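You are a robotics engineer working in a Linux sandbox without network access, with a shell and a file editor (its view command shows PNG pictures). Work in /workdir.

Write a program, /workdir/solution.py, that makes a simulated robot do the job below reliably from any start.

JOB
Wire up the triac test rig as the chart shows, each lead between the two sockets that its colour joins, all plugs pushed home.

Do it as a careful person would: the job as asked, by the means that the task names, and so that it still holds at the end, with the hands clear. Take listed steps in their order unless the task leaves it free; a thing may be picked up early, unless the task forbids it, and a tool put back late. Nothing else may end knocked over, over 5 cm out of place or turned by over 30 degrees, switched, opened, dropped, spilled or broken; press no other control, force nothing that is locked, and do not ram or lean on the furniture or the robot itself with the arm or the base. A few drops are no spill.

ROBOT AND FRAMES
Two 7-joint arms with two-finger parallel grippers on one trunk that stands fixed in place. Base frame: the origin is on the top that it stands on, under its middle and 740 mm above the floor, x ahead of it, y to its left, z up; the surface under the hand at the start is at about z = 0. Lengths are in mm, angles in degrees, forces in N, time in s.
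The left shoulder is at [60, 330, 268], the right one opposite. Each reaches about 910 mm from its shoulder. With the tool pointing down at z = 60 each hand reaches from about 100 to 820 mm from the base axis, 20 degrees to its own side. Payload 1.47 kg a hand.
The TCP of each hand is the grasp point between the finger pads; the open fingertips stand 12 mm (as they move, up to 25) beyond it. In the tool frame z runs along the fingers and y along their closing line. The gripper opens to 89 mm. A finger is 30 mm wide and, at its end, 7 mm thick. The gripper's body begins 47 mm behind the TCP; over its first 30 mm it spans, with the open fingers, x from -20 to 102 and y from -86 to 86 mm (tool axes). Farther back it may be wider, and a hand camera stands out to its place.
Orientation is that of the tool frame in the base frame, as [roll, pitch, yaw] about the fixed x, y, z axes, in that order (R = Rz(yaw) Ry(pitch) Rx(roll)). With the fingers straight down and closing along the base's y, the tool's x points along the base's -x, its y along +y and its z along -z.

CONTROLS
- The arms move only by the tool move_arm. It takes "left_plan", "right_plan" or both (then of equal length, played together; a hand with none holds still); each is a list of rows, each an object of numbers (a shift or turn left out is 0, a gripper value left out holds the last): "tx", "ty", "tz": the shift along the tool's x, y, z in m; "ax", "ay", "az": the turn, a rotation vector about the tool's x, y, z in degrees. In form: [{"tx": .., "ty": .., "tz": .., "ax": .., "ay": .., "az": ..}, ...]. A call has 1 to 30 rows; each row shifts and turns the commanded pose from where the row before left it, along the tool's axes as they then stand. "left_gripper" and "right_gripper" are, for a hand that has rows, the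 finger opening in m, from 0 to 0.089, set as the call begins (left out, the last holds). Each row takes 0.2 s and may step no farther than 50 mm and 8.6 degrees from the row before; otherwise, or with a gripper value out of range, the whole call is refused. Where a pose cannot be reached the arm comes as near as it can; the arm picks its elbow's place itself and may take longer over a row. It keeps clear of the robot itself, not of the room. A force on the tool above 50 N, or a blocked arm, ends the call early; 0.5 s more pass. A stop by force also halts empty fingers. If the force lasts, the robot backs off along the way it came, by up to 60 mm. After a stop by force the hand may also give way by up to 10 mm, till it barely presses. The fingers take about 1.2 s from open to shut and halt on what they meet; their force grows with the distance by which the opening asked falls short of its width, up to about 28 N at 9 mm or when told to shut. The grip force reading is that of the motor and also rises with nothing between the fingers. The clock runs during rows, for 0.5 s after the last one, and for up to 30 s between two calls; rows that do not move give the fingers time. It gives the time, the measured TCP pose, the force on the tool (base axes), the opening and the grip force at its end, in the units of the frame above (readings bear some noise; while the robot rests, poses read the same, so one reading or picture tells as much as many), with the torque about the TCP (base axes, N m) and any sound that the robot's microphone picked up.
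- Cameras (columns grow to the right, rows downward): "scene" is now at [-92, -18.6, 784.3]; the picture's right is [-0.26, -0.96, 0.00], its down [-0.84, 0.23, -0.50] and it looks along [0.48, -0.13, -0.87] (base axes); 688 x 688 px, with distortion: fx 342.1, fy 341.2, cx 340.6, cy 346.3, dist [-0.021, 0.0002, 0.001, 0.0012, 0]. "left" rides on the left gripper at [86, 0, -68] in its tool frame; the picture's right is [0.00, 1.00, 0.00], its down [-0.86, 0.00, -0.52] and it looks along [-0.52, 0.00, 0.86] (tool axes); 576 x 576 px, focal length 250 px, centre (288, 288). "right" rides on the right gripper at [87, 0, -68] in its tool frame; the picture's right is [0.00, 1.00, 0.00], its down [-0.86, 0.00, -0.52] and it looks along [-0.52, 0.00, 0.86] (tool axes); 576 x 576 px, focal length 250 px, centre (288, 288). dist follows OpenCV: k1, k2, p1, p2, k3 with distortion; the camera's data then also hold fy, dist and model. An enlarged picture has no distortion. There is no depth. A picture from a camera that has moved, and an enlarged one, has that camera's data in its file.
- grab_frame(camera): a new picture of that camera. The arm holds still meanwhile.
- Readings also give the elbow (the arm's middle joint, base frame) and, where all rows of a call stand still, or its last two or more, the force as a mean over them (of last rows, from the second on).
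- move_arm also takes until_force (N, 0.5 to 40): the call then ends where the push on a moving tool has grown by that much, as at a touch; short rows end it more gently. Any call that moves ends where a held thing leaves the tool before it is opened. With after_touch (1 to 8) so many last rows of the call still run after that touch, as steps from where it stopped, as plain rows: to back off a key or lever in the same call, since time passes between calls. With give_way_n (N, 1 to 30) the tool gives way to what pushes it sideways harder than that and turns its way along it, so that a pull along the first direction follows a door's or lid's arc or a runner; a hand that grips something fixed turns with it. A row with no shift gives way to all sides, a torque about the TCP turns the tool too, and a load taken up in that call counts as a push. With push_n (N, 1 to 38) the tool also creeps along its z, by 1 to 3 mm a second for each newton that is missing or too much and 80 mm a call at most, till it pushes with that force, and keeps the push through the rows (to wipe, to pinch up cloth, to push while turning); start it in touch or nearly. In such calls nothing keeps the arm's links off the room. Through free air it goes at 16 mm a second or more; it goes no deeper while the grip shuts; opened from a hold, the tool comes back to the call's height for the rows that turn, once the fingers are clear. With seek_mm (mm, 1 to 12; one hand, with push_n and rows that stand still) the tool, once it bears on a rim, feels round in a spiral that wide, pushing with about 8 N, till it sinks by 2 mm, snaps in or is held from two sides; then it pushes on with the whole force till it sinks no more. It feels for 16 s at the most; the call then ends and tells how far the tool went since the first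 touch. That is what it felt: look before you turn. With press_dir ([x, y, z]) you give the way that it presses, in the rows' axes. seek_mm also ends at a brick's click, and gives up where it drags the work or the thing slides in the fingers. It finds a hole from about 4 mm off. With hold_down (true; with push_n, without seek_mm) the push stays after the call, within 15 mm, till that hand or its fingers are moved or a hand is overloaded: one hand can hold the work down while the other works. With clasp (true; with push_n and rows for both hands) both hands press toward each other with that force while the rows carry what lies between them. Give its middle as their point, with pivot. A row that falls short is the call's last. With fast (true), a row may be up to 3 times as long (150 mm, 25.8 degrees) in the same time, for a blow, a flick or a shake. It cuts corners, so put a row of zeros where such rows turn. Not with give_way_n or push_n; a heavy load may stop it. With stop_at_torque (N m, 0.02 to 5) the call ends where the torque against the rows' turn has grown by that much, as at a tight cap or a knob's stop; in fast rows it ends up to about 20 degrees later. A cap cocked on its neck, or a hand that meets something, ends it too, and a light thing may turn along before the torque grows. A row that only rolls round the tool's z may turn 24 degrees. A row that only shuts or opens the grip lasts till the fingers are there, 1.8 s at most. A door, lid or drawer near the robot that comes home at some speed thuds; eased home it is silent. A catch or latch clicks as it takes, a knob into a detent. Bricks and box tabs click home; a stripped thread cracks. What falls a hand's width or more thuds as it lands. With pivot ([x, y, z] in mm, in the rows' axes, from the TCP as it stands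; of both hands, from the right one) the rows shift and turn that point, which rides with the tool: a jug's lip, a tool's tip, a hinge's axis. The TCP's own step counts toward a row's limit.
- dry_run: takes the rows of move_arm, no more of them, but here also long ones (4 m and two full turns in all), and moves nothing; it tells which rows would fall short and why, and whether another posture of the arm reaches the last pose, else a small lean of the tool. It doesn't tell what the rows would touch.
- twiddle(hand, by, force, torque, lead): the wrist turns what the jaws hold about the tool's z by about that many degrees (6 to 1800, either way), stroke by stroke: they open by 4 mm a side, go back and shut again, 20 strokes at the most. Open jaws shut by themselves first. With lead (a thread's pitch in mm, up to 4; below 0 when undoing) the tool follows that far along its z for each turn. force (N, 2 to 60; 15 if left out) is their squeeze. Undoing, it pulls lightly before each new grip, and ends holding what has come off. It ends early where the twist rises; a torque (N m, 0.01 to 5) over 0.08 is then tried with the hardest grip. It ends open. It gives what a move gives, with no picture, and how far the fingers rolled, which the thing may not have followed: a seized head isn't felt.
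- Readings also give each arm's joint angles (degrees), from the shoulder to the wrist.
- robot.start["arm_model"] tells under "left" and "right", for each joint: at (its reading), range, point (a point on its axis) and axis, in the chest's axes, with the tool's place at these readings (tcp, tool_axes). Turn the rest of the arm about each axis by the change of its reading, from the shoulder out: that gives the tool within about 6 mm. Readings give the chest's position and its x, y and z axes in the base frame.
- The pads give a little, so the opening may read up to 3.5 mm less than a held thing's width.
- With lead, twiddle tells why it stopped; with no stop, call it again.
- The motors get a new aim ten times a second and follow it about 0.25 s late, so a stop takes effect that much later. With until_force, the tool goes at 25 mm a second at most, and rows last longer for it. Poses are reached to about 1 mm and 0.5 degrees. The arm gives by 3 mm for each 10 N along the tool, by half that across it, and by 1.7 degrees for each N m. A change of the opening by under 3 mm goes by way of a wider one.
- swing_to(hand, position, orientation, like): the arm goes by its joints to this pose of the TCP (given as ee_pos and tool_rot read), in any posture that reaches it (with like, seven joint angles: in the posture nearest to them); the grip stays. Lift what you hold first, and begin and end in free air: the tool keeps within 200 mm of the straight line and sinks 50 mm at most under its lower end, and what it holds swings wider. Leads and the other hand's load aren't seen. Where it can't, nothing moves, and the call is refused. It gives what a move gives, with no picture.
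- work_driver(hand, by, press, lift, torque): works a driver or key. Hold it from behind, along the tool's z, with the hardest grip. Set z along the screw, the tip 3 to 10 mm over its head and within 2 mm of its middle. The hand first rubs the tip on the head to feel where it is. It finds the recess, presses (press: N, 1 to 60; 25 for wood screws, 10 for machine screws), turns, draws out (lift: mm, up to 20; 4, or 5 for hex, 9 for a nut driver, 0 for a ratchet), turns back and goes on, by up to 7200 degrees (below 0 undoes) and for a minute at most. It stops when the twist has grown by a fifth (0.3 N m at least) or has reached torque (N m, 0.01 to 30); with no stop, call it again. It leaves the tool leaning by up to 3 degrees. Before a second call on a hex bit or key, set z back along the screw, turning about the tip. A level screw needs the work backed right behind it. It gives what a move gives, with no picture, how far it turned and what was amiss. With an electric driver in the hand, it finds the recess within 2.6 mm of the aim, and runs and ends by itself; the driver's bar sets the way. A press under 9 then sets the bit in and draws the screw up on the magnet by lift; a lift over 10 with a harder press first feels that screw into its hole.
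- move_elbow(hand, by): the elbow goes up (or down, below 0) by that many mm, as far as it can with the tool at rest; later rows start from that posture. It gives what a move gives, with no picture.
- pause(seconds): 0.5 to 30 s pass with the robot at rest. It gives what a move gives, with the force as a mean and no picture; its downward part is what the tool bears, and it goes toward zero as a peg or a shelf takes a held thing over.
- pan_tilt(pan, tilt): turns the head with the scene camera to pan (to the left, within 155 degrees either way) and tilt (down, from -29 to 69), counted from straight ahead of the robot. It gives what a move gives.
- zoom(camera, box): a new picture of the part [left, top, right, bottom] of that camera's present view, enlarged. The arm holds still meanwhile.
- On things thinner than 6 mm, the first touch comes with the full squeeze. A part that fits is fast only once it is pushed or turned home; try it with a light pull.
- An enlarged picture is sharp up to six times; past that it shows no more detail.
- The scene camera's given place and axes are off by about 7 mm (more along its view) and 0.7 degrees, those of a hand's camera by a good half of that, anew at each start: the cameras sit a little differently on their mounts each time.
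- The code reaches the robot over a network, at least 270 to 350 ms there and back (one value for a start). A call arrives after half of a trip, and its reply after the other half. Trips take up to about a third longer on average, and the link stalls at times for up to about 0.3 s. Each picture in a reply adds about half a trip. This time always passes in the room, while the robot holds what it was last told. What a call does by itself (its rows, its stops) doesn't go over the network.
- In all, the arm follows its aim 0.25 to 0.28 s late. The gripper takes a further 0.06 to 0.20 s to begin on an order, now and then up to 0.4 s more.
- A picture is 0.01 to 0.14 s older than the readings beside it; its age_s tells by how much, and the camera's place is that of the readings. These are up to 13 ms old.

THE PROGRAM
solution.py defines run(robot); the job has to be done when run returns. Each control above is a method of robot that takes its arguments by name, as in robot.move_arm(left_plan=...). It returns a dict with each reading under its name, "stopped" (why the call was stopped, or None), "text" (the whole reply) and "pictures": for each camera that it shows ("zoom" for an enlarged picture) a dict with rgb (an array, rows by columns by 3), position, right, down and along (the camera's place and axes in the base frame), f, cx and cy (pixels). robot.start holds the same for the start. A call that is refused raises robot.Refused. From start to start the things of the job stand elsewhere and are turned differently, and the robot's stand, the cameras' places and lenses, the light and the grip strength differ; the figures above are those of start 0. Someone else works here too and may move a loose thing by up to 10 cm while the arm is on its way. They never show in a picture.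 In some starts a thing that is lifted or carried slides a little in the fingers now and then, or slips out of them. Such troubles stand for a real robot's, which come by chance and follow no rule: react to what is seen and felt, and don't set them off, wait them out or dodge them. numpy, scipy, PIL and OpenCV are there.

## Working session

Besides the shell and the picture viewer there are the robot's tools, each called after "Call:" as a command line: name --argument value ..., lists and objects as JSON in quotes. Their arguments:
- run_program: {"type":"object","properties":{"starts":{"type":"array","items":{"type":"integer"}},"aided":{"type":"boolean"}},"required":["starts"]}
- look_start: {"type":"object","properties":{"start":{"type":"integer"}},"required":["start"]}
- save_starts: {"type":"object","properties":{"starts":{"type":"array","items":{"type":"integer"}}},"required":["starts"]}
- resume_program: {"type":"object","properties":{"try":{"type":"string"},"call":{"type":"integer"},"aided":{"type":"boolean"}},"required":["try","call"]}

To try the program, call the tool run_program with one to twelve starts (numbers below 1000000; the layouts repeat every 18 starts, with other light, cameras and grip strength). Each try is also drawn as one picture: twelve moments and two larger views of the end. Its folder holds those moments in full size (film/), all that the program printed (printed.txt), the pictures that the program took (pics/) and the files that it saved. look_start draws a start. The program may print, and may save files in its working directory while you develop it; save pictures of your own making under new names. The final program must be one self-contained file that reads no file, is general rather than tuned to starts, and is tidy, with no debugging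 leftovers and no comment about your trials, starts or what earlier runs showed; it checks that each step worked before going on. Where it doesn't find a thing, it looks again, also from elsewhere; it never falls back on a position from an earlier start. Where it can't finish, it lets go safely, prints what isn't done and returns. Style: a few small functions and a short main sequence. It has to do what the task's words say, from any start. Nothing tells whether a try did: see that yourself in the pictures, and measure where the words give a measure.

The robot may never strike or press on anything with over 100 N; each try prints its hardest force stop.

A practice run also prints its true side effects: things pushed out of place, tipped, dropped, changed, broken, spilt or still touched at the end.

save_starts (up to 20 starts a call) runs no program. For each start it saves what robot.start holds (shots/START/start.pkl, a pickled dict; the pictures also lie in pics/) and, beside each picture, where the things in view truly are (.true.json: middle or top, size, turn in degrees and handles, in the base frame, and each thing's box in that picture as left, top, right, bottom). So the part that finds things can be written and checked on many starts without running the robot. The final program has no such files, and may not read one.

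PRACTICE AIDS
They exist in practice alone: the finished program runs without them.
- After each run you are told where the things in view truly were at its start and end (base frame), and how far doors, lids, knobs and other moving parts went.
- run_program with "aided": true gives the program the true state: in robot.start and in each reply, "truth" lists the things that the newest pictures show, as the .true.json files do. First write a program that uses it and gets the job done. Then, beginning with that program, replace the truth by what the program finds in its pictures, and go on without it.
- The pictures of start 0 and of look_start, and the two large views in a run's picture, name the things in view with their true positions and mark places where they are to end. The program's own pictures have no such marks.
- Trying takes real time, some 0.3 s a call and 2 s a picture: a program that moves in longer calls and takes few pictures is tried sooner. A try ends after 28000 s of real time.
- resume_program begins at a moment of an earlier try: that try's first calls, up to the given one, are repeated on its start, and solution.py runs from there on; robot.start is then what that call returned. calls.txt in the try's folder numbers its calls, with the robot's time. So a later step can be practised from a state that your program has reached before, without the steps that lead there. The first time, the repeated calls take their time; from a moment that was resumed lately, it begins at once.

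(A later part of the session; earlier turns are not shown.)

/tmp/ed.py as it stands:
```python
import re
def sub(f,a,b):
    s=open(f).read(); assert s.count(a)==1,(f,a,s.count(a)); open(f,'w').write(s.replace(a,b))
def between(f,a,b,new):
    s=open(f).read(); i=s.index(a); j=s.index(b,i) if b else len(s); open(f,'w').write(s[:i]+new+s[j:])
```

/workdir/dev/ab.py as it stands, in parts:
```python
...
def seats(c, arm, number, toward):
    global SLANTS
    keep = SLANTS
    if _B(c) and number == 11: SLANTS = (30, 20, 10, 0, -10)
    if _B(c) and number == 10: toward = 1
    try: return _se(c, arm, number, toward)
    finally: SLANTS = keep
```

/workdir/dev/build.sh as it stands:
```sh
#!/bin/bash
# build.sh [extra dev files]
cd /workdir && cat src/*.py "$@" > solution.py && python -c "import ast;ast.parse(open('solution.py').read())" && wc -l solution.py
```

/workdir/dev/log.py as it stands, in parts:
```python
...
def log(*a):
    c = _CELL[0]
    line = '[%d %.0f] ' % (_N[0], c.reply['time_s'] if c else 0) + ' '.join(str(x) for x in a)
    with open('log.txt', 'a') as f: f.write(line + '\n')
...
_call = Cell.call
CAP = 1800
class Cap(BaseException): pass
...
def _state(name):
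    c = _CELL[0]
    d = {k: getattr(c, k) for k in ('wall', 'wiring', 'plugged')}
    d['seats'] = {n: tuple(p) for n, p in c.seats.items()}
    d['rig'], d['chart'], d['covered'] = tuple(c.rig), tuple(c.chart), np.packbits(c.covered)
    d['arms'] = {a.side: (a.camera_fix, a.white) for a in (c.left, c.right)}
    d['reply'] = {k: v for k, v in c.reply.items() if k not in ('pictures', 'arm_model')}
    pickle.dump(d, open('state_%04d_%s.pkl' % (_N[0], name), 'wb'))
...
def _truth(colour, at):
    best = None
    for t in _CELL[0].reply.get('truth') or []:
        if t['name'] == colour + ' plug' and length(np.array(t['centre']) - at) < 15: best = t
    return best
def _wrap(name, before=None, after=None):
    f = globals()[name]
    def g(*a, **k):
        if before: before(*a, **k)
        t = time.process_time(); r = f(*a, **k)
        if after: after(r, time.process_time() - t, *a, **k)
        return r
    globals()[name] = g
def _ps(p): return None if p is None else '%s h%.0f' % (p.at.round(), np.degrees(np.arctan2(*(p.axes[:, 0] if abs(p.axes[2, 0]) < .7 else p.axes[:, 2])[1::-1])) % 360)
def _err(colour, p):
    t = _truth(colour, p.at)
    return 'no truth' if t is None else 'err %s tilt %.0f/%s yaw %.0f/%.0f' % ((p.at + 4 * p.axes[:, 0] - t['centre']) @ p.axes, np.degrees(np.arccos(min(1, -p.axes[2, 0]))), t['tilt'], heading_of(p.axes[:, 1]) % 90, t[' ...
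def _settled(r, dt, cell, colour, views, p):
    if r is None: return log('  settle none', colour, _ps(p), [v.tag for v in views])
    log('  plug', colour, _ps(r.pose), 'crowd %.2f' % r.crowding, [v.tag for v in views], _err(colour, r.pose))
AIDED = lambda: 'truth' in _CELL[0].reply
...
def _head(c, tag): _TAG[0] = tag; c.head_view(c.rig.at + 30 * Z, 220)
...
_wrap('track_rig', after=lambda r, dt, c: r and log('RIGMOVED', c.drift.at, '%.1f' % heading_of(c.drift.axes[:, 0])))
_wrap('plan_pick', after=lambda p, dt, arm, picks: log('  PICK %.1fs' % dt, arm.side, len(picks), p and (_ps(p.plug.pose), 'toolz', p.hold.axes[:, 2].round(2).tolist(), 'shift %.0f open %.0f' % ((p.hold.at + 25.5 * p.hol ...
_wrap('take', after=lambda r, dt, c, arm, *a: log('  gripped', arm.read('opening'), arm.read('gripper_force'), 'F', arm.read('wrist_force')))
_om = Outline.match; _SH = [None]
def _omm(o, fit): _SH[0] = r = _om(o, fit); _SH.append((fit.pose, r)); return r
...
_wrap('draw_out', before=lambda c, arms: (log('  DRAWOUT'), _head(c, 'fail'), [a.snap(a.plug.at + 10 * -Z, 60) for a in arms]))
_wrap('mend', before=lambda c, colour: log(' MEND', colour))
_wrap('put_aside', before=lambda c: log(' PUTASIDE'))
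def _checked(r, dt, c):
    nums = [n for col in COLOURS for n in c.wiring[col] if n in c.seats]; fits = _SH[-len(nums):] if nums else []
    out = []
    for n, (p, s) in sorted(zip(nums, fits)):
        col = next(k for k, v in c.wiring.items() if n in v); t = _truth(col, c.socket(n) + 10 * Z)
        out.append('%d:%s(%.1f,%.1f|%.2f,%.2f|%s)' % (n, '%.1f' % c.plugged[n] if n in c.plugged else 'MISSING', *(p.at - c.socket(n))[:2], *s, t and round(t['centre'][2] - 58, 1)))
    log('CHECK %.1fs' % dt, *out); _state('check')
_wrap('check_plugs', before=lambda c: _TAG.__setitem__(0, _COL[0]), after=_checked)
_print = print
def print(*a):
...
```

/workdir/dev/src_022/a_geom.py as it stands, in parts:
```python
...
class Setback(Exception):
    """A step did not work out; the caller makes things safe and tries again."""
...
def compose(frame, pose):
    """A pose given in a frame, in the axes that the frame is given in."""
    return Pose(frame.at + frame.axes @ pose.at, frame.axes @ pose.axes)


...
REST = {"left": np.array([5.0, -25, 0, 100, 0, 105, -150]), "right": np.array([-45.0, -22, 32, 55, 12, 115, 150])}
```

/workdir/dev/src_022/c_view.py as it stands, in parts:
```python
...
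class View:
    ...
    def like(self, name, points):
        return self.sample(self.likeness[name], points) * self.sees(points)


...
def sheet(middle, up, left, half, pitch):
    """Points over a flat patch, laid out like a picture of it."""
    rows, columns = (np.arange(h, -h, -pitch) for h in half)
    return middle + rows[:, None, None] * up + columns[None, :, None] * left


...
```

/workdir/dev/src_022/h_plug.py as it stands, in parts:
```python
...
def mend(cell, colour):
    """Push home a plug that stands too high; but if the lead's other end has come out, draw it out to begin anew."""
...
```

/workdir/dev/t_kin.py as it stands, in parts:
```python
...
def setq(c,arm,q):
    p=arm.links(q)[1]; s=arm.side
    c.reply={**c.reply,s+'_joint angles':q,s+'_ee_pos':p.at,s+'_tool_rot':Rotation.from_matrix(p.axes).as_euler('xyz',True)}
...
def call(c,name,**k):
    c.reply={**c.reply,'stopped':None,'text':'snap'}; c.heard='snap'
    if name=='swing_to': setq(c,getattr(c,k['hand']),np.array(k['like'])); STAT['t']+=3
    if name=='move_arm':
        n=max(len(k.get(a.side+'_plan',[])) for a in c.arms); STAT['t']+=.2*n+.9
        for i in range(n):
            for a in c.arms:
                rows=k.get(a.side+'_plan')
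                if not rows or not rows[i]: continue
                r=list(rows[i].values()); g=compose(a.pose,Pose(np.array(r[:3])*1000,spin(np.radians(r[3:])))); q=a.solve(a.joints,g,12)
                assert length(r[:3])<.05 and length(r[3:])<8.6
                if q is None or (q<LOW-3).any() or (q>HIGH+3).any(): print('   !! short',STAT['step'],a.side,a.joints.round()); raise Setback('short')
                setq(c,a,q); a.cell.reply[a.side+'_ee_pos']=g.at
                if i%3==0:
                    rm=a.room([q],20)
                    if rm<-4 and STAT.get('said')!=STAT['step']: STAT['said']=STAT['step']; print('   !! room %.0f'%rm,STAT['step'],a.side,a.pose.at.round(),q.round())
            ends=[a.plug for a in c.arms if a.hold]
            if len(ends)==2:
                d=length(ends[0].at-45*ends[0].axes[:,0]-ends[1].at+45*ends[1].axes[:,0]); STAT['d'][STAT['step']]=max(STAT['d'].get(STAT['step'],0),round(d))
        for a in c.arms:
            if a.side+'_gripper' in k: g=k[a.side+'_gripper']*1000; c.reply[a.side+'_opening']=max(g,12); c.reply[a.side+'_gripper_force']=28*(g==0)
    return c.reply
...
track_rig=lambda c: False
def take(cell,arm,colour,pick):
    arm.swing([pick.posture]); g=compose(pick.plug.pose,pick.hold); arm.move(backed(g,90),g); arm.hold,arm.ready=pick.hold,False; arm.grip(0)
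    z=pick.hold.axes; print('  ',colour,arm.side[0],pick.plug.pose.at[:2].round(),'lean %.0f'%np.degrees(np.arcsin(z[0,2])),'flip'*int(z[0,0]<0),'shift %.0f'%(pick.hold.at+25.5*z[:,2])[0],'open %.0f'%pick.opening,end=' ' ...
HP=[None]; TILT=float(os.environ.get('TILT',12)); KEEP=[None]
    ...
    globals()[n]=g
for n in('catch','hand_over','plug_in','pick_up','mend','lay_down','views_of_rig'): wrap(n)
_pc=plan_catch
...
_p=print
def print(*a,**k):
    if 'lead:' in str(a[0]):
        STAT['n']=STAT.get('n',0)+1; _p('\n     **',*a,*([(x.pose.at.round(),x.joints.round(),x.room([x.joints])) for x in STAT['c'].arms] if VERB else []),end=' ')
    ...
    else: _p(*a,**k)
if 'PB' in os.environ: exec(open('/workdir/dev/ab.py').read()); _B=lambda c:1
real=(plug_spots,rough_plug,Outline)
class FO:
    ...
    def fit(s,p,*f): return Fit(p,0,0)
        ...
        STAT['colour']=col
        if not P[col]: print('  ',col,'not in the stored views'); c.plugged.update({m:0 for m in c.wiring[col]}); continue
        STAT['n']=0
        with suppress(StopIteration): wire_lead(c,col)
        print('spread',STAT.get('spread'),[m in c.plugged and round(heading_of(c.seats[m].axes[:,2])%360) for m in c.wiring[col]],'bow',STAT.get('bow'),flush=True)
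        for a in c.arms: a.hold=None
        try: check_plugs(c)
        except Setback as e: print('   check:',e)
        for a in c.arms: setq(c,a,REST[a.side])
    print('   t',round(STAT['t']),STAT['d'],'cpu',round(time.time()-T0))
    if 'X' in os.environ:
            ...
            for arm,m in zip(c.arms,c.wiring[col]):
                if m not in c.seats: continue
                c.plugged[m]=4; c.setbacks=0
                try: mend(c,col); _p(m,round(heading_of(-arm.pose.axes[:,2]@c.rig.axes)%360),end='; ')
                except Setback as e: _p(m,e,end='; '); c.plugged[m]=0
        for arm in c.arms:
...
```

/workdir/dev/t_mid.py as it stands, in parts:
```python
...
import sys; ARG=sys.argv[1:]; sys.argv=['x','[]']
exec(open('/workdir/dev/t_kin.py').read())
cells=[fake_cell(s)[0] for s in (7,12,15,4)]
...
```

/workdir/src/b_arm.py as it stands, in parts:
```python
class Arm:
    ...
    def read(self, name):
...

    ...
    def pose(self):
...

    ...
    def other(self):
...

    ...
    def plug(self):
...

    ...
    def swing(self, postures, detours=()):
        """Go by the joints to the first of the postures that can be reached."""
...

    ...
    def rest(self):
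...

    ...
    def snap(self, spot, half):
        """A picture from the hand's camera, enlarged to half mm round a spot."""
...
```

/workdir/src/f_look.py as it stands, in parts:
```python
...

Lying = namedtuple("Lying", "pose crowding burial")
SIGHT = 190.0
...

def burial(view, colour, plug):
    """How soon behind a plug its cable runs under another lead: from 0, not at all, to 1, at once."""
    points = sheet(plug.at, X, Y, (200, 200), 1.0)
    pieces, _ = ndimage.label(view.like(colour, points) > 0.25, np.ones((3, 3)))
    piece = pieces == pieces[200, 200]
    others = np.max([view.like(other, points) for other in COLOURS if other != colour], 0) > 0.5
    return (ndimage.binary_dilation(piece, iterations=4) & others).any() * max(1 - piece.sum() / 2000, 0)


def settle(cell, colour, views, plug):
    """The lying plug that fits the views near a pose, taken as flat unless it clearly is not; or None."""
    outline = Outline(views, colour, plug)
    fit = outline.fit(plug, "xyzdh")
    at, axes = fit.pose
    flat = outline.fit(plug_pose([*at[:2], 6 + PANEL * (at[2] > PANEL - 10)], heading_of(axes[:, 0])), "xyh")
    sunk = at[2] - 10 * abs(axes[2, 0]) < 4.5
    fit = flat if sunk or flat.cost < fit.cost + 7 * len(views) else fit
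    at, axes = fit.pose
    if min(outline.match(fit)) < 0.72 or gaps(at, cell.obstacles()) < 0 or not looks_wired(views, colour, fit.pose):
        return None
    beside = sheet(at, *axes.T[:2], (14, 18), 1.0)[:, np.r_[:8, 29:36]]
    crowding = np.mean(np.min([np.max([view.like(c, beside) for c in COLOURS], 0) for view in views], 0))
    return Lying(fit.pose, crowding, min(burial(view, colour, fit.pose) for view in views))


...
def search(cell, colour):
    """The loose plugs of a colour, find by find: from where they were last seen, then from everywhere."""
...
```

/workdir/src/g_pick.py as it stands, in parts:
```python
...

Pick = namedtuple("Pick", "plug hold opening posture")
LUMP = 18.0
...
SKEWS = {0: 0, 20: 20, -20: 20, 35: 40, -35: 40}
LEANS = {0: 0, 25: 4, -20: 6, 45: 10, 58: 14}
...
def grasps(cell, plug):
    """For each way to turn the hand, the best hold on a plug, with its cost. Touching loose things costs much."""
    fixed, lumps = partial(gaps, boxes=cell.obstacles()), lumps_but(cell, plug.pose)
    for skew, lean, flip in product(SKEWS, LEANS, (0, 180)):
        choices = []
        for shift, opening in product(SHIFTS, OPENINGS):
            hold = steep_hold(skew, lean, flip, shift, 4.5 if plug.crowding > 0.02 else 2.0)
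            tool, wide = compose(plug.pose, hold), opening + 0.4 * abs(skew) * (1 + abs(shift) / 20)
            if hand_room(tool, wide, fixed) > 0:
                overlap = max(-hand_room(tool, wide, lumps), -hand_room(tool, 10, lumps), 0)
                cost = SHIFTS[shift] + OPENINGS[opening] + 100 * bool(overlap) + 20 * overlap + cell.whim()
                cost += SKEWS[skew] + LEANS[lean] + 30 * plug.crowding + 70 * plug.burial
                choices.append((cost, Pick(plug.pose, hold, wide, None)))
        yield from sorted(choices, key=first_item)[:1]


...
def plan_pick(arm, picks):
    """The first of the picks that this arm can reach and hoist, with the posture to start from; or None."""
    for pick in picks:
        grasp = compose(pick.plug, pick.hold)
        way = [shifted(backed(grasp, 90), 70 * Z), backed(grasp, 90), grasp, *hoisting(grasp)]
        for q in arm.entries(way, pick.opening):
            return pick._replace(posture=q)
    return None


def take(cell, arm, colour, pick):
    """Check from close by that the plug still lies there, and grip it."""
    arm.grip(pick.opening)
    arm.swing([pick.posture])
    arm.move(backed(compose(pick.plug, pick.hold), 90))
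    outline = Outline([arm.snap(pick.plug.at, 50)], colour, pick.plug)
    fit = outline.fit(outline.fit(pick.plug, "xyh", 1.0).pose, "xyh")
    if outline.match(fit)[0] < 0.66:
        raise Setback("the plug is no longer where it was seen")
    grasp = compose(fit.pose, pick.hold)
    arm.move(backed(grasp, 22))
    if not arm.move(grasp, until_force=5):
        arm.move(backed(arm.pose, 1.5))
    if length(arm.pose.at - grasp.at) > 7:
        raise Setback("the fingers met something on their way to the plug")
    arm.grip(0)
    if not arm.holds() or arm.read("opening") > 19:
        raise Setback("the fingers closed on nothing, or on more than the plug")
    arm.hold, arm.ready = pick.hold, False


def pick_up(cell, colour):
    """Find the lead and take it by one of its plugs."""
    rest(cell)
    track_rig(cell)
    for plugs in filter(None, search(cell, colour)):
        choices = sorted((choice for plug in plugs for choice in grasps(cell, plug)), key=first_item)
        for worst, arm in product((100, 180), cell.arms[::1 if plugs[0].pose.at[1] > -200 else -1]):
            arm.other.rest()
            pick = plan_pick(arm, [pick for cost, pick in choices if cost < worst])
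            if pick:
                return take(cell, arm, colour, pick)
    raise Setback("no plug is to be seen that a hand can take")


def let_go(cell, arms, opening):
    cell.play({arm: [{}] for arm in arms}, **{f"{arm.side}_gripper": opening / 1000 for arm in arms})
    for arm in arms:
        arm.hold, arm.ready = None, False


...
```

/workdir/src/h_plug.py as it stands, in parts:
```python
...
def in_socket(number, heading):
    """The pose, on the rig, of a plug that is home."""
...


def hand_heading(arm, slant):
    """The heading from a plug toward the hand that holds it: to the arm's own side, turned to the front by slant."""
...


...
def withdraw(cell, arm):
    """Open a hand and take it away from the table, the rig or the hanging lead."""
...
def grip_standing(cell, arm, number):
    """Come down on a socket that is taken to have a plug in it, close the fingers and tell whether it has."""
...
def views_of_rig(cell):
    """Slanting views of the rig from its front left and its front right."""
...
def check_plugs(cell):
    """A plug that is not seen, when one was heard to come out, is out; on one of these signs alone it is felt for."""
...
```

View /tmp/a.png

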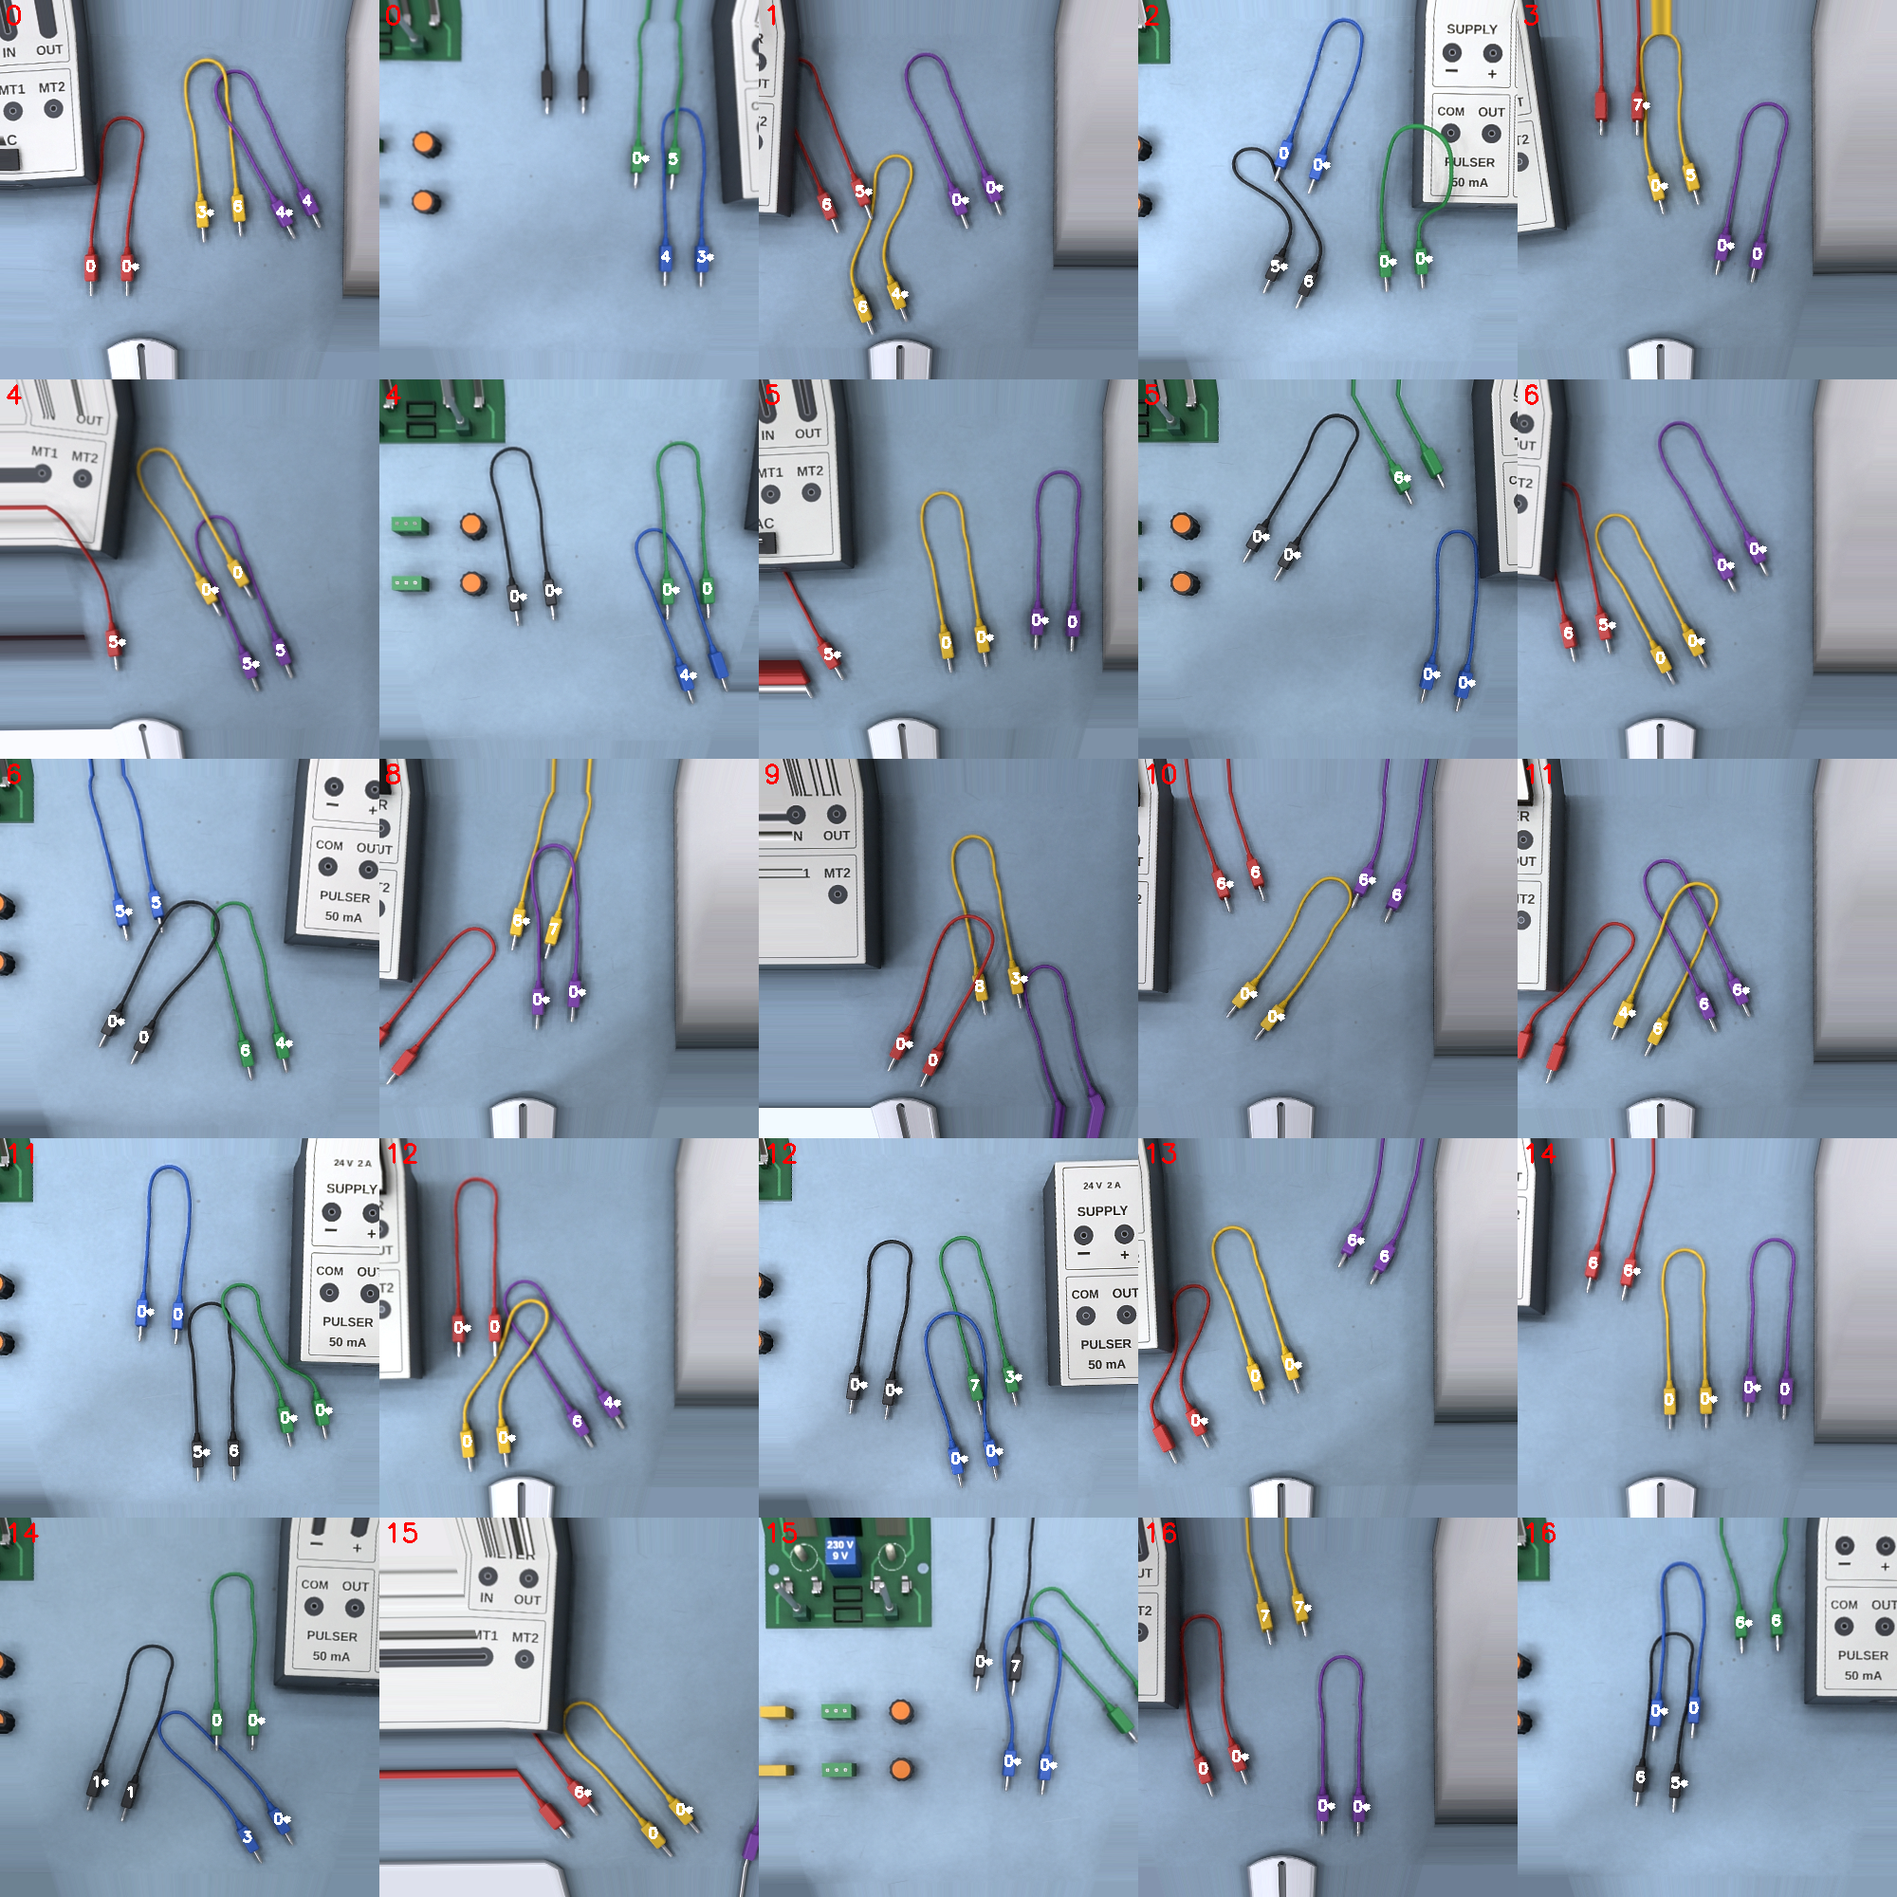

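```bash
cd /workdir; cat > /tmp/e3.py <<'E'
exec(open('/tmp/ed.py').read())
f='src/f_look.py'
sub(f,'"pose crowding burial"','"pose crowding exposure"')
between(f,'def burial(','def settle(','''def exposure(view, colour, plug):
    """What share of the lead shows in one piece with this plug, before it runs under something."""
    pieces, _ = ndimage.label(view.like(colour, sheet(plug.at, X, Y, (200, 200), 1.0)) > 0.25, np.ones((3, 3)))
    return min((pieces == pieces[200, 200]).sum() / 2000, 1)


''')
sub(f,'min(burial(view, colour, fit.pose) for view in views))','max(exposure(view, colour, fit.pose) for view in views))')
f='src/g_pick.py'
sub(f,'''                cost += SKEWS[skew] + LEANS[lean] + 30 * plug.crowding + 70 * plug.burial
                choices.append((cost, Pick(plug.pose, hold, wide, None)))''','''                choices.append((cost + SKEWS[skew] + LEANS[lean] + 30 * plug.crowding, Pick(plug.pose, hold, wide)))''')
sub(f,'Pick = namedtuple("Pick", "plug hold opening posture")','Pick = namedtuple("Pick", "plug hold opening")')
sub(f,'return pick._replace(posture=q)','return pick, q')
sub(f,'def take(cell, arm, colour, pick):','def take(arm, colour, pick, posture):')
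sub(f,'arm.swing([pick.posture])','arm.swing([posture])')
between(f,'def pick_up','def let_go','''def pick_up(cell, colour):
    """Find the lead and take it by one of its plugs, by choice the one whose cable lies on top."""
    rest(cell)
    track_rig(cell)
    for plugs in filter(None, search(cell, colour)):
        most = max(plug.exposure for plug in plugs)
        choices = sorted(((cost + 70 * (most - plug.exposure), pick) for plug in plugs
                          for cost, pick in grasps(cell, plug)), key=first_item)
        for worst, arm in product((100, 180), cell.arms[::1 if plugs[0].pose.at[1] > -200 else -1]):
            arm.other.rest()
            plan = plan_pick(arm, [pick for cost, pick in choices if cost < worst])
            if plan:
                return take(arm, colour, *plan)
    raise Setback("no plug is to be seen that a hand can take")


''')
f='dev/log.py'
sub(f,'CAP = 1800','CAP = 2600')
sub(f,"""    d = {k: getattr(c, k) for k in ('wall', 'wiring', 'plugged')}
    d['seats'] = {n: tuple(p) for n, p in c.seats.items()}""","""    d = {k: getattr(c, k) for k in ('wall', 'wiring', 'latched')}
    d['plugged'] = {n: tuple(p) for n, p in c.plugged.items()}""")
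sub(f,"""'crowd %.2f' % r.crowding,""","""'crowd %.2f exp %.2f' % (r.crowding, r.exposure),""")
between(f,"_wrap('plan_pick'","_om = Outline","""_wrap('plan_pick', after=lambda r, dt, arm, picks: log('  PICK %.1fs' % dt, arm.side, len(picks), r and (_ps(r[0].plug), 'toolz', r[0].hold.axes[:, 2].round(2).tolist(), 'shift %.0f open %.0f' % ((r[0].hold.at + 25.5 * r[0].hold.axes[:, 2])[0], r[0].opening), 'q', r[1].round())))
_tk = take
def take(arm, colour, pick, q):
    try: _tk(arm, colour, pick, q)
    finally: p, s = _SH[-1]; log('  gripped', arm.read('opening'), arm.read('gripper_force'), 'F', arm.read('wrist_force'), 'match', np.round(s, 2).tolist(), 'moved', p.at - pick.plug.at, _err(colour, p))
""")
sub(f,"_wrap('mend', before=lambda c, colour: log(' MEND', colour))","""_wrap('unplug', before=lambda c, colour: log(' MEND', colour))
_wrap('press_again', before=lambda c, arm, n: log(' MEND press', n), after=lambda r, dt, *a: log('  there', r))
_wrap('pull_up', before=lambda arm: (log('  PULLUP', arm.side), arm.snap(arm.plug.at + 10 * -Z, 50), _head(arm.cell, 'pull')))
_td = touch_down
def touch_down(arm, seat, aside):
    h = arm.hold.at; _td(arm, seat, aside); log('    touch', aside, 'pin out by %.1f' % (h - arm.hold.at)[0])
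_wrap('wire_lead', after=lambda r, dt, c, colour: (log(' DONE', colour, c.latched, len(c.plugged)), _state('lead')))
_pre = presence; _PR = []
def presence(views, colour, spot):
    r = _pre(views, colour, spot); t = _truth(colour, spot + 10 * Z); _PR.append('%s %.2f|%s' % (colour[:3], r, t and round(t['centre'][2] - 58, 1))); return r""")
between(f,'def _checked','_print = print',"""_wrap('check_plugs', before=lambda c: (_TAG.__setitem__(0, 'check'), _PR.clear()), after=lambda r, dt, c: log('CHECK', len(c.plugged), *_PR))
""")
f='dev/t_kin.py'
sub(f,"c.reply={**c.reply,'stopped':None,'text':'snap'}; c.heard='snap'","c.reply={**c.reply,'stopped':None,'text':'snap'}; c.latched+=k.get('push_n')==22")
sub(f,"""def take(cell,arm,colour,pick):
    arm.swing([pick.posture]); g=compose(pick.plug.pose,pick.hold)""","""def take(arm,colour,pick,q):
    arm.swing([q]); g=compose(pick.plug,pick.hold)""")
sub(f,"pick.plug.pose.at[:2]","pick.plug.at[:2]")
sub(f,"'pick_up','mend',","'pick_up','unplug','press_again',")
sub(f,"c.plugged.update({m:0 for m in c.wiring[col]})","c.plugged.update({m:in_socket(m,hand_heading(a,0)) for a,m in zip(c.arms,c.wiring[col])})")
sub(f,"c.seats[m].axes","c.plugged[m].axes")
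sub(f,"""        try: check_plugs(c)
        except Setback as e: print('   check:',e)
        for a in c.arms: setq(c,a,REST[a.side])
""","""    print('views',len(views_of_rig(c)))
""")
sub(f,"""                if m not in c.seats: continue
                c.plugged[m]=4; c.setbacks=0
                try: mend(c,col);""","""                c.setbacks=0
                try: grip_standing(c,arm,m); withdraw(c,arm);""")
sub(f,"_p(m,e,end='; '); c.plugged[m]=0","_p(m,e,end='; ')")
sub(f,"if 'PB' in os.environ: exec(open('/workdir/dev/ab.py').read()); _B=lambda c:1\n","standing=lambda arm,seat: PIN if sys._getframe(1).f_code.co_name=='touch_down' else 0\n")
E
python /tmp/e3.py; cd dev; (X=1 python t_kin.py "[0,3,7]" 1 > /tmp/k1.txt 2>&1 &  X=1 python t_kin.py "[11,14,16]" 1 > /tmp/k2.txt 2>&1; wait); cat /tmp/k1.txt /tmp/k2.txt
```

```text
0 [ 381. -153.   48.] 4 wall -542
   red r [ 199. -314.] lean 25 flip shift 0 open 26 spread ([68, 292], 1) [100, 260] bow 50
   yellow r [ 255. -392.] lean 25  shift 0 open 26 [sw catc l 30]turn 60 spread ([68, 292], 1) [100, 260] bow 50
   blue l [208. -19.] lean 0  shift 0 open 26 
     ** The blue lead: the plug hangs turned out of the hand's reach. spread ([112, 248], 1) [70, 250] bow 0
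   green l [313.  49.] lean 0  shift 0 open 26 spread ([112, 248], 1) [80, 280] bow 0
   black not in the stored views
   purple r [ 256. -476.] lean 25  shift 0 open 26 spread ([112, 248], 1) [70, 280] bow 0
views 2
   t 630 {'hand_over': 233, 'plug_in': 238} cpu 38
1 100; 4 260; 2 100; 5 260; 6 70; 8 250; 7 80; 9 280; 0 90; 10 270; 3 70; 11 280; laid left laid right 
3 [326. -99.  48.] 8 wall -490
   red r [ 368. -306.] lean 25 flip shift 0 open 26 [sw plug r 30]spread ([68, 292], 1) [100, 260] bow 50
   yellow r [ 284. -326.] lean 25 flip shift 0 open 26 [sw plug l 30][sw plug r 30]spread ([68, 292], 2) [100, 260] bow 50
   blue l [211. 182.] lean 25  shift 0 open 26 spread ([112, 248], 1) [80, 280] bow 0
   green l [169.   7.] lean 0  shift 0 open 26 [sw catc r 29][sw plug r 30]spread ([112, 248], 1) [80, 280] bow 0
   black l [190. 222.] lean 25  shift 0 open 26 [sw catc r 53]turn -90 spread ([112, 248], 1) [80, 280] bow 0
   purple r [ 220. -396.] lean 25  shift 0 open 26 [sw catc l 30]turn 60 spread ([112, 248], 1) [70, 280] bow 0
views 2
   t 757 {'hand_over': 229, 'plug_in': 237} cpu 48
1 102; 4 260; 2 101; 5 260; 6 81; 8 280; 7 81; 9 280; 0 81; 10 280; 3 70; 11 280; laid left laid right 
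7 [ 397. -105.   48.] 4 wall -490
   red r [ 259. -284.] lean 23 flip shift 0 open 34 [sw plug r 30]spread ([68, 292], 1) [100, 260] bow 50
   yellow r [ 184. -359.] lean 25 flip shift 0 open 26 [sw catc l 59]turn 60 [sw plug r 29]spread ([68, 292], 3) [100, 260] bow 50
   blue l [212. 127.] lean 0  shift 0 open 26 
     ** The blue lead: the plug hangs turned out of the hand's reach. [sw catc r 29][sw catc r 30]turn -60 [sw plug r 29]spread ([112, 248], 1) [100, 280] bow 0
   green l [205.  31.] lean 0  shift 0 open 26 spread ([112, 248], 1) [80, 280] bow 0
   black l [207. 228.] lean 25  shift 0 open 26 [sw catc l 30]turn 60 spread ([112, 248], 1) [80, 280] bow 0
   purple r [ 287. -421.] lean 25  shift 0 open 26 spread ([112, 248], 1) [70, 280] bow 0
views 2
   t 794 {'hand_over': 230, 'plug_in': 240} cpu 53
1 100; 4 260; 2 100; 5 260; 6 102; 8 280; 7 81; 9 280; 0 80; 10 280; 3 70; 11 280; laid left laid right 
11 [ 343. -107.   48.] -2 wall -490
   red not in the stored views
   yellow r [ 212. -291.] lean 25  shift 0 open 26 [sw plug r 30]spread ([68, 292], 1) [100, 260] bow 50
   blue l [297. 170.] lean 0  shift 0 open 26 spread ([112, 248], 1) [80, 280] bow 0
   green l [193. -17.] lean 0  shift 0 open 26 
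     ** The green lead: the plug hangs turned out of the hand's reach. [sw plug r 30]spread ([112, 248], 1) [80, 280] bow 0
   black l [149. 112.] lean 25  shift 0 open 26 spread ([112, 248], 1) [80, 280] bow 0
   purple r [ 236. -411.] lean 25  shift 0 open 26 spread ([112, 248], 1) [70, 280] bow 0
views 2
   t 618 {'hand_over': 233, 'plug_in': 236} cpu 41
1 90; 4 270; 2 100; 5 260; 6 80; 8 280; 7 81; 9 280; 0 80; 10 280; 3 70; 11 280; laid left laid right 
14 [404. -92.  48.] -2 wall -492
   red r [ 339. -296.] lean 0 flip shift 0 open 26 [sw plug r 30]spread ([68, 292], 1) [100, 260] bow 50
   yellow r [ 205. -378.] lean 25  shift 0 open 26 [sw plug r 30]spread ([68, 292], 1) [100, 260] bow 50
   blue l [143.  60.] lean 0 flip shift 0 open 26 spread ([112, 248], 1) [80, 280] bow 0
   green l [265.  54.] lean 0  shift 0 open 26 [sw catc r 29][sw plug r 30]spread ([112, 248], 1) [80, 280] bow 0
   black l [201. 219.] lean 25  shift 0 open 26 [sw catc r 53]turn -90 spread ([112, 248], 1) [80, 280] bow 0
   purple r [ 217. -424.] lean 23  shift 0 open 34 [sw hand r 60][sw catc l 30]turn 60 spread ([112, 248], 1) [70, 280] bow 0
views 2
   t 759 {'hand_over': 229, 'plug_in': 236} cpu 46
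1 100; 4 260; 2 100; 5 260; 6 80; 8 280; 7 80; 9 280; 0 80; 10 280; 3 70; 11 280; [sw lay_ l 30]laid left laid right 
16 [ 386. -104.   48.] -1 wall -490
   red r [ 227. -284.] lean 25 flip shift 0 open 26 [sw plug r 30]spread ([68, 292], 1) [100, 260] bow 50
   yellow r [ 384. -350.] lean 0  shift 0 open 26 [sw catc l 59]turn 60 [sw plug r 29]spread ([68, 292], 3) [100, 260] bow 50
   blue l [275. 174.] lean 0  shift 0 open 26 
     ** The blue lead: the plug hangs turned out of the hand's reach. [sw catc r 29][sw catc r 30]turn -60 [sw plug r 29]spread ([112, 248], 1) [80, 260] bow 0
   green l [368.  85.] lean 0  shift 0 open 26 spread ([112, 248], 1) [80, 280] bow 0
   black l [200. 153.] lean 25  shift 0 open 26 [sw catc l 30]turn 60 spread ([112, 248], 1) [80, 280] bow 0
   purple r [ 175. -412.] lean 45  shift 0 open 26 spread ([112, 248], 1) [70, 280] bow 0
views 2
   t 791 {'hand_over': 230, 'plug_in': 239} cpu 50
1 100; 4 260; 2 100; 5 260; 6 80; 8 260; 7 81; 9 280; 0 80; 10 280; 3 70; 11 280; laid left laid right 
```

```bash
cd /workdir; echo "CAP = 300" > /tmp/cap.py; dev/build.sh dev/log.py /tmp/cap.py; python -m pyflakes solution.py 2>&1 | head
```

```text
1674 solution.py
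python3.13: No module named pyflakes
```

Call:
run_program --starts '[38,40]' --aided true

```text
start 38: the program ran to its end; ended at 304 s after 141 calls; force stops 0; side effects: none; picture: runs/024_start38/film.png
truly, at the start (base frame, mm): black lead middle [271.0, 172.0, 3.0]; black plug middle [195.0, 177.0, 6.0], turned -115.0 degrees; black plug middle [179.0, 143.0, 6.0], turned -115.0 degrees; blue lead middle [399.0, 116.0, 3.0]; blue plug middle [314.0, 167.0, 6.0], turned -110.0 degrees; blue plug middle [301.0, 131.0, 6.0], turned -110.0 degrees; green lead middle [278.0, 39.0, 42.0]; green plug middle [198.0, 60.0, 6.0], turned -86.0 degrees; green plug middle [201.0, 22.0, 6.0], turned -86.0 degrees; red lead middle [463.0, -273.0, 3.0]; red plug middle [389.0, -268.0, 6.0], turned -70.0 degrees; red plug middle [403.0, -304.0, 6.0], turned -70.0 degrees; yellow lead middle [306.0, -356.0, 3.0]; yellow plug middle [207.0, -342.0, 6.0], turned -87.0 degrees; yellow plug middle [209.0, -380.0, 6.0], turned -87.0 degrees; purple lead middle [362.0, -457.0, 3.0]
truly, at the end (base frame, mm): black lead middle [271.0, 172.0, 3.0]; black plug middle [195.0, 177.0, 6.0], turned -115.0 degrees; black plug middle [179.0, 143.0, 6.0], turned -115.0 degrees; blue lead middle [399.0, 116.0, 3.0]; blue plug middle [314.0, 167.0, 6.0], turned -110.0 degrees; blue plug middle [301.0, 131.0, 6.0], turned -110.0 degrees; green lead middle [278.0, 39.0, 42.0]; green plug middle [198.0, 60.0, 6.0], turned -86.0 degrees; green plug middle [201.0, 22.0, 6.0], turned -86.0 degrees; red lead middle [418.0, -99.0, 138.0]; red plug middle [400.0, -35.0, 58.0], turned -172.0 degrees; red plug middle [398.0, -149.0, 58.0], turned -11.0 degrees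; yellow lead middle [306.0, -356.0, 3.0]; yellow plug middle [207.0, -342.0, 6.0], turned -87.0 degrees; yellow plug middle [209.0, -380.0, 6.0], turned -87.0 degrees; purple lead middle [362.0, -457.0, 3.0]
^^^^^^^^^^^^^^
<run_path>.Cap: time cap

start 40: the program ran to its end; ended at 301 s after 142 calls; force stops 0; side effects: rig yellow lead a is still touched; picture: runs/024_start40/film.png
truly, at the start (base frame, mm): black lead middle [346.0, 174.0, 3.0]; black plug middle [246.0, 178.0, 6.0], turned -82.0 degrees; black plug middle [252.0, 140.0, 6.0], turned -82.0 degrees; blue lead middle [261.0, 12.0, 3.0]; blue plug middle [163.0, -2.0, 6.0], turned -72.0 degrees; blue plug middle [175.0, -37.0, 6.0], turned -72.0 degrees; green lead middle [351.0, 0.0, 4.0]; green plug middle [253.0, 17.0, 6.0], turned -88.0 degrees; green plug middle [253.0, -25.0, 6.0], turned -87.0 degrees; red lead middle [280.0, -263.0, 38.0]; red plug middle [195.0, -261.0, 6.0], turned -83.0 degrees; red plug middle [199.0, -299.0, 6.0], turned -83.0 degrees; yellow lead middle [348.0, -367.0, 4.0]; yellow plug middle [254.0, -399.0, 6.0], turned -61.0 degrees; yellow plug middle [272.0, -432.0, 6.0], turned -60.0 degrees; purple lead middle [274.0, -423.0, 3.0]
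truly, at the end (base frame, mm): black lead middle [346.0, 174.0, 3.0]; black plug middle [246.0, 178.0, 6.0], turned -82.0 degrees; black plug middle [252.0, 140.0, 6.0], turned -82.0 degrees; blue lead middle [261.0, 12.0, 3.0]; blue plug middle [163.0, -2.0, 6.0], turned -72.0 degrees; blue plug middle [175.0, -37.0, 6.0], turned -72.0 degrees; green lead middle [351.0, 0.0, 4.0]; green plug middle [253.0, 17.0, 6.0], turned -88.0 degrees; green plug middle [253.0, -25.0, 6.0], turned -87.0 degrees; red lead middle [439.0, -210.0, 148.0]; red plug middle [453.0, -145.0, 58.0], turned -88.0 degrees; red plug middle [438.0, -258.0, 58.0], turned -107.0 degrees; yellow lead middle [348.0, -367.0, 4.0]; yellow plug middle [254.0, -399.0, 6.0], turned -60.0 degrees; yellow plug middle [272.0, -432.0, 6.0], turned -60.0 degrees; purple lead middle [274.0, -423.0, 3.0]
^^^^^^^^^^^^^^
<run_path>.Cap: time cap
```

```bash
cd /workdir; for k in 38 40; do grep -vE "glance|hanging|plan |survey" runs/024_start$k/log.txt | cut -c1-200; done
```

```text
[42 74] LEAD red []
[50 93]   plug red [ 406. -302.    6.] h200 crowd 0.00 exp 1.00 ['0047', '0050'] err [ 0.3 -0.9  0. ] tilt 90/90 yaw 20/20
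[50 93]   plug red [ 393. -266.    6.] h201 crowd 0.00 exp 1.00 ['0047', '0050'] err [-0.2 -0.2  0. ] tilt 90/90 yaw 21/20
[50 93]   PICK 2.6s right 53 ('[ 406. -302.    6.] h200', 'toolz', [-0.32, -0.12, -0.94], 'shift 0 open 34', 'q', array([-25., -41.,  17., 161.,  35.,  50., 108.]))
[58 111]   gripped 12.1 27.8 F [0.4 0.  2.4] match [0.93] moved [0.1 0.  0. ] err [ 1.1 -1.2  0. ] tilt 90/90 yaw 20/40
[58 111]  CATCH left
[70 153] PRINT The red lead: the plug is not seen to hang still. 
[72 158]  CATCH left
[92 196]   caught pushed 0.0 12.0
[92 196]  HANDOVER right
[95 204]  CATCH right
[115 236]   caught pushed 5.6 11.7
[115 236]  PLUGIN
[116 239]    swivel right [ 19.   1. -19.   0.  -2.  -2.   1.] [ 0.  -0.1  0.2]
[116 239]   seats 1.0s bow 50 ['[399. -35.  62.] h99', '[ 397. -149.   62.] h259']
[122 255]   INHAND over left err [ 0.2 -0.2 -0.5] tilt 0/2 yaw 9/9 open 12.0 27.7 F [ 0.1 -0.9 -0.5]
[124 259]     @touch_down move_ {'until_force': 3} row 5 (left hand): the force on the too [] ('l', array([391., -28., 101.]), array([0.5, 0.1, 0.7]))
[125 260]     touch [0. 7. 0.] pin out by -0.1
[126 262]     @push_home move_ {'until_force': 3} row 4 (left hand): the force on the too [] ('l', array([399., -28.,  96.]), array([ 0.5, -0.2, -0.7]))
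[127 265]     @_pr move_ {'push_n': 22, 'give_way_n': 2}  ['heard: snap']
[128 266]     press 22 from [ 1.  -0.5 11.1] by [ -0.3   0.4 -11.3] F [ 0.5  0.3 -0.2]
[128 266]   PUSH True [ 0.9 -0.5 -0.1] F [ 0.5  0.3 -0.2] open 12.0
[130 267]   INHAND over right err [ 1.9  0.5 -6. ] tilt 0/1 yaw 78/79 open 11.7 28.0 F [-0.1  0.2 -0.4]
[132 271]     @touch_down move_ {'until_force': 3} row 5 (right hand): the force on the to [] ('r', array([ 401., -163.,   97.]), array([ 0.8, -0.9,  1.3]))
[133 272]     touch [0. 7. 0.] pin out by -1.5
[134 274]     @push_home move_ {'until_force': 3} row 3 (right hand): the force on the to [] ('r', array([ 394., -162.,   97.]), array([-0.2, -0.7,  0.5]))
[135 284]     @_pr move_ {'push_n': 9, 'seek_mm': 8} row 2 (right hand): it sank and bears a ['touch: [1.4, 5.7, -11.0]'] ('r', array([ 396., -156.,   86.]), array([ 0.4, -0.1,  1.3]))
[136 285]     press 9 from [-0.1 -0.2 15.7] by [  1.4   5.6 -11.4] F [ 0.5 -0.2  0.2]
[137 288]     @_pr move_ {'push_n': 22, 'give_way_n': 2}  ['heard: snap']
[138 289]     press 22 from [1.6 5.7 4.5] by [ 0.5 -0.2 -4.9] F [0.7 0.4 0.8]
[138 289]   PUSH True [ 2.   5.6 -0.3] F [0.7 0.4 0.8] open 11.7
[141 304] CAP
[42 73] LEAD red []
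[50 92]   plug red [ 204. -298.    6.] h187 crowd 0.00 exp 1.00 ['0047', '0050'] err [-0.9 -0.3  0. ] tilt 90/90 yaw 7/7
[50 92]   plug red [ 199. -260.    6.] h187 crowd 0.00 exp 1.00 ['0047', '0050'] err [-0.1 -0.2  0. ] tilt 90/90 yaw 7/7
[50 92]   PICK 2.6s right 56 ('[ 204. -298.    6.] h187', 'toolz', [0.4, 0.14, -0.91], 'shift 0 open 34', 'q', array([-17., -37.,  34., 151.,  11.,  86., 156.]))
[58 110]   gripped 12.3 28.1 F [-0.6  0.9  0.9] match [0.97] moved [-0.6 -0.   0. ] err [-3.5 -2.   0. ] tilt 90/90 yaw 7/26
[58 110]  CATCH left
[78 166]   caught pushed 0.0 12.0
[78 166]  HANDOVER right
[81 174]  CATCH right
[99 202]   caught pushed 0.0 12.2
[99 202]  PLUGIN
[99 202]   seats 0.7s bow 50 ['[ 452. -144.   62.] h93', '[ 437. -257.   62.] h253']
[105 220]   INHAND over left err [ 1.3 -0.2  2.3] tilt 0/2 yaw 3/3 open 12.0 28.0 F [-0.2  0.4 -0.3]
[107 223]     @touch_down move_ {'until_force': 3} row 4 (left hand): the force on the too [] ('l', array([ 444., -137.,  100.]), array([-0.6,  0.6,  1.8]))
[108 225]     touch [0. 7. 0.] pin out by -0.8
[109 226]     @push_home move_ {'until_force': 3} row 3 (left hand): the force on the too [] ('l', array([ 452., -136.,   99.]), array([0.2, 0.9, 1.3]))
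[110 229]     @_pr move_ {'push_n': 9, 'seek_mm': 8} row 2 (left hand): it sank and bears ag ['touch: [-0.3, 0.7, -8.6]'] ('l', array([ 452., -135.,   90.]), array([ 1.2, -0.3, -0.2]))
[111 230]     press 9 from [ 0.5  0.6 14.3] by [ 0.2  0.9 -9.2] F [-0.1 -0.3  0.3]
[112 233]     @_pr move_ {'push_n': 22, 'give_way_n': 2}  ['heard: snap']
[113 234]     press 22 from [0.8 1.4 5.1] by [-0.1 -0.3 -5.3] F [ 0.3 -0.1  0.9]
[113 234]   PUSH True [ 0.7  1.1 -0.2] F [ 0.3 -0.1  0.9] open 12.0
[115 235]   INHAND over right err [ 0.9  0.3 -1.3] tilt 0/0 yaw 73/73 open 12.2 28.2 F [ 0.5 -0.3 -0.3]
[117 238]     @touch_down move_ {'until_force': 3} row 4 (right hand): the force on the to [] ('r', array([ 442., -266.,  100.]), array([-0.4, -0.7,  0.3]))
[118 240]     touch [0. 7. 0.] pin out by -1.0
[119 242]     @push_home move_ {'until_force': 3} row 5 (right hand): the force on the to [] ('r', array([ 436., -264.,   94.]), array([ 0.9, -0.1, -3.5]))
[120 244]     @_pr move_ {'push_n': 22, 'give_way_n': 2}  ['heard: snap']
[121 245]     press 22 from [ 1.  -0.3 10. ] by [  0.1  -0.1 -10. ] F [ 0.2 -0.7  0.4]
[121 245]   PUSH True [ 1.  -0.3 -0. ] F [ 0.2 -0.7  0.4] open 12.2
[125 263]  DONE red 2 2
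[125 263] LEAD yellow [1, 4]
[134 283]   plug yellow [ 258. -395.    6.] h210 crowd 0.11 exp 1.00 ['0131', '0134'] err [-1.4 -1.2  0. ] tilt 90/90 yaw 30/29
[134 283]   plug yellow [ 276. -429.    6.] h210 crowd 0.16 exp 1.00 ['0131', '0134'] err [-1.5 -0.8  0. ] tilt 90/88 yaw 30/30
[134 283]   PICK 2.1s right 66 ('[ 258. -395.    6.] h210', 'toolz', [0.42, 0.0, -0.91], 'shift 0 open 26', 'q', array([  6., -24.,  -5., 146., -13.,  80., 157.]))
[142 301]   gripped 11.7 27.7 F [0.  0.  1.4] match [0.96] moved [-0.4 -1.4  0. ] err [-0.4 -0.2  0. ] tilt 90/90 yaw 30/30
[142 301]  CATCH left
[142 301] CAP
```

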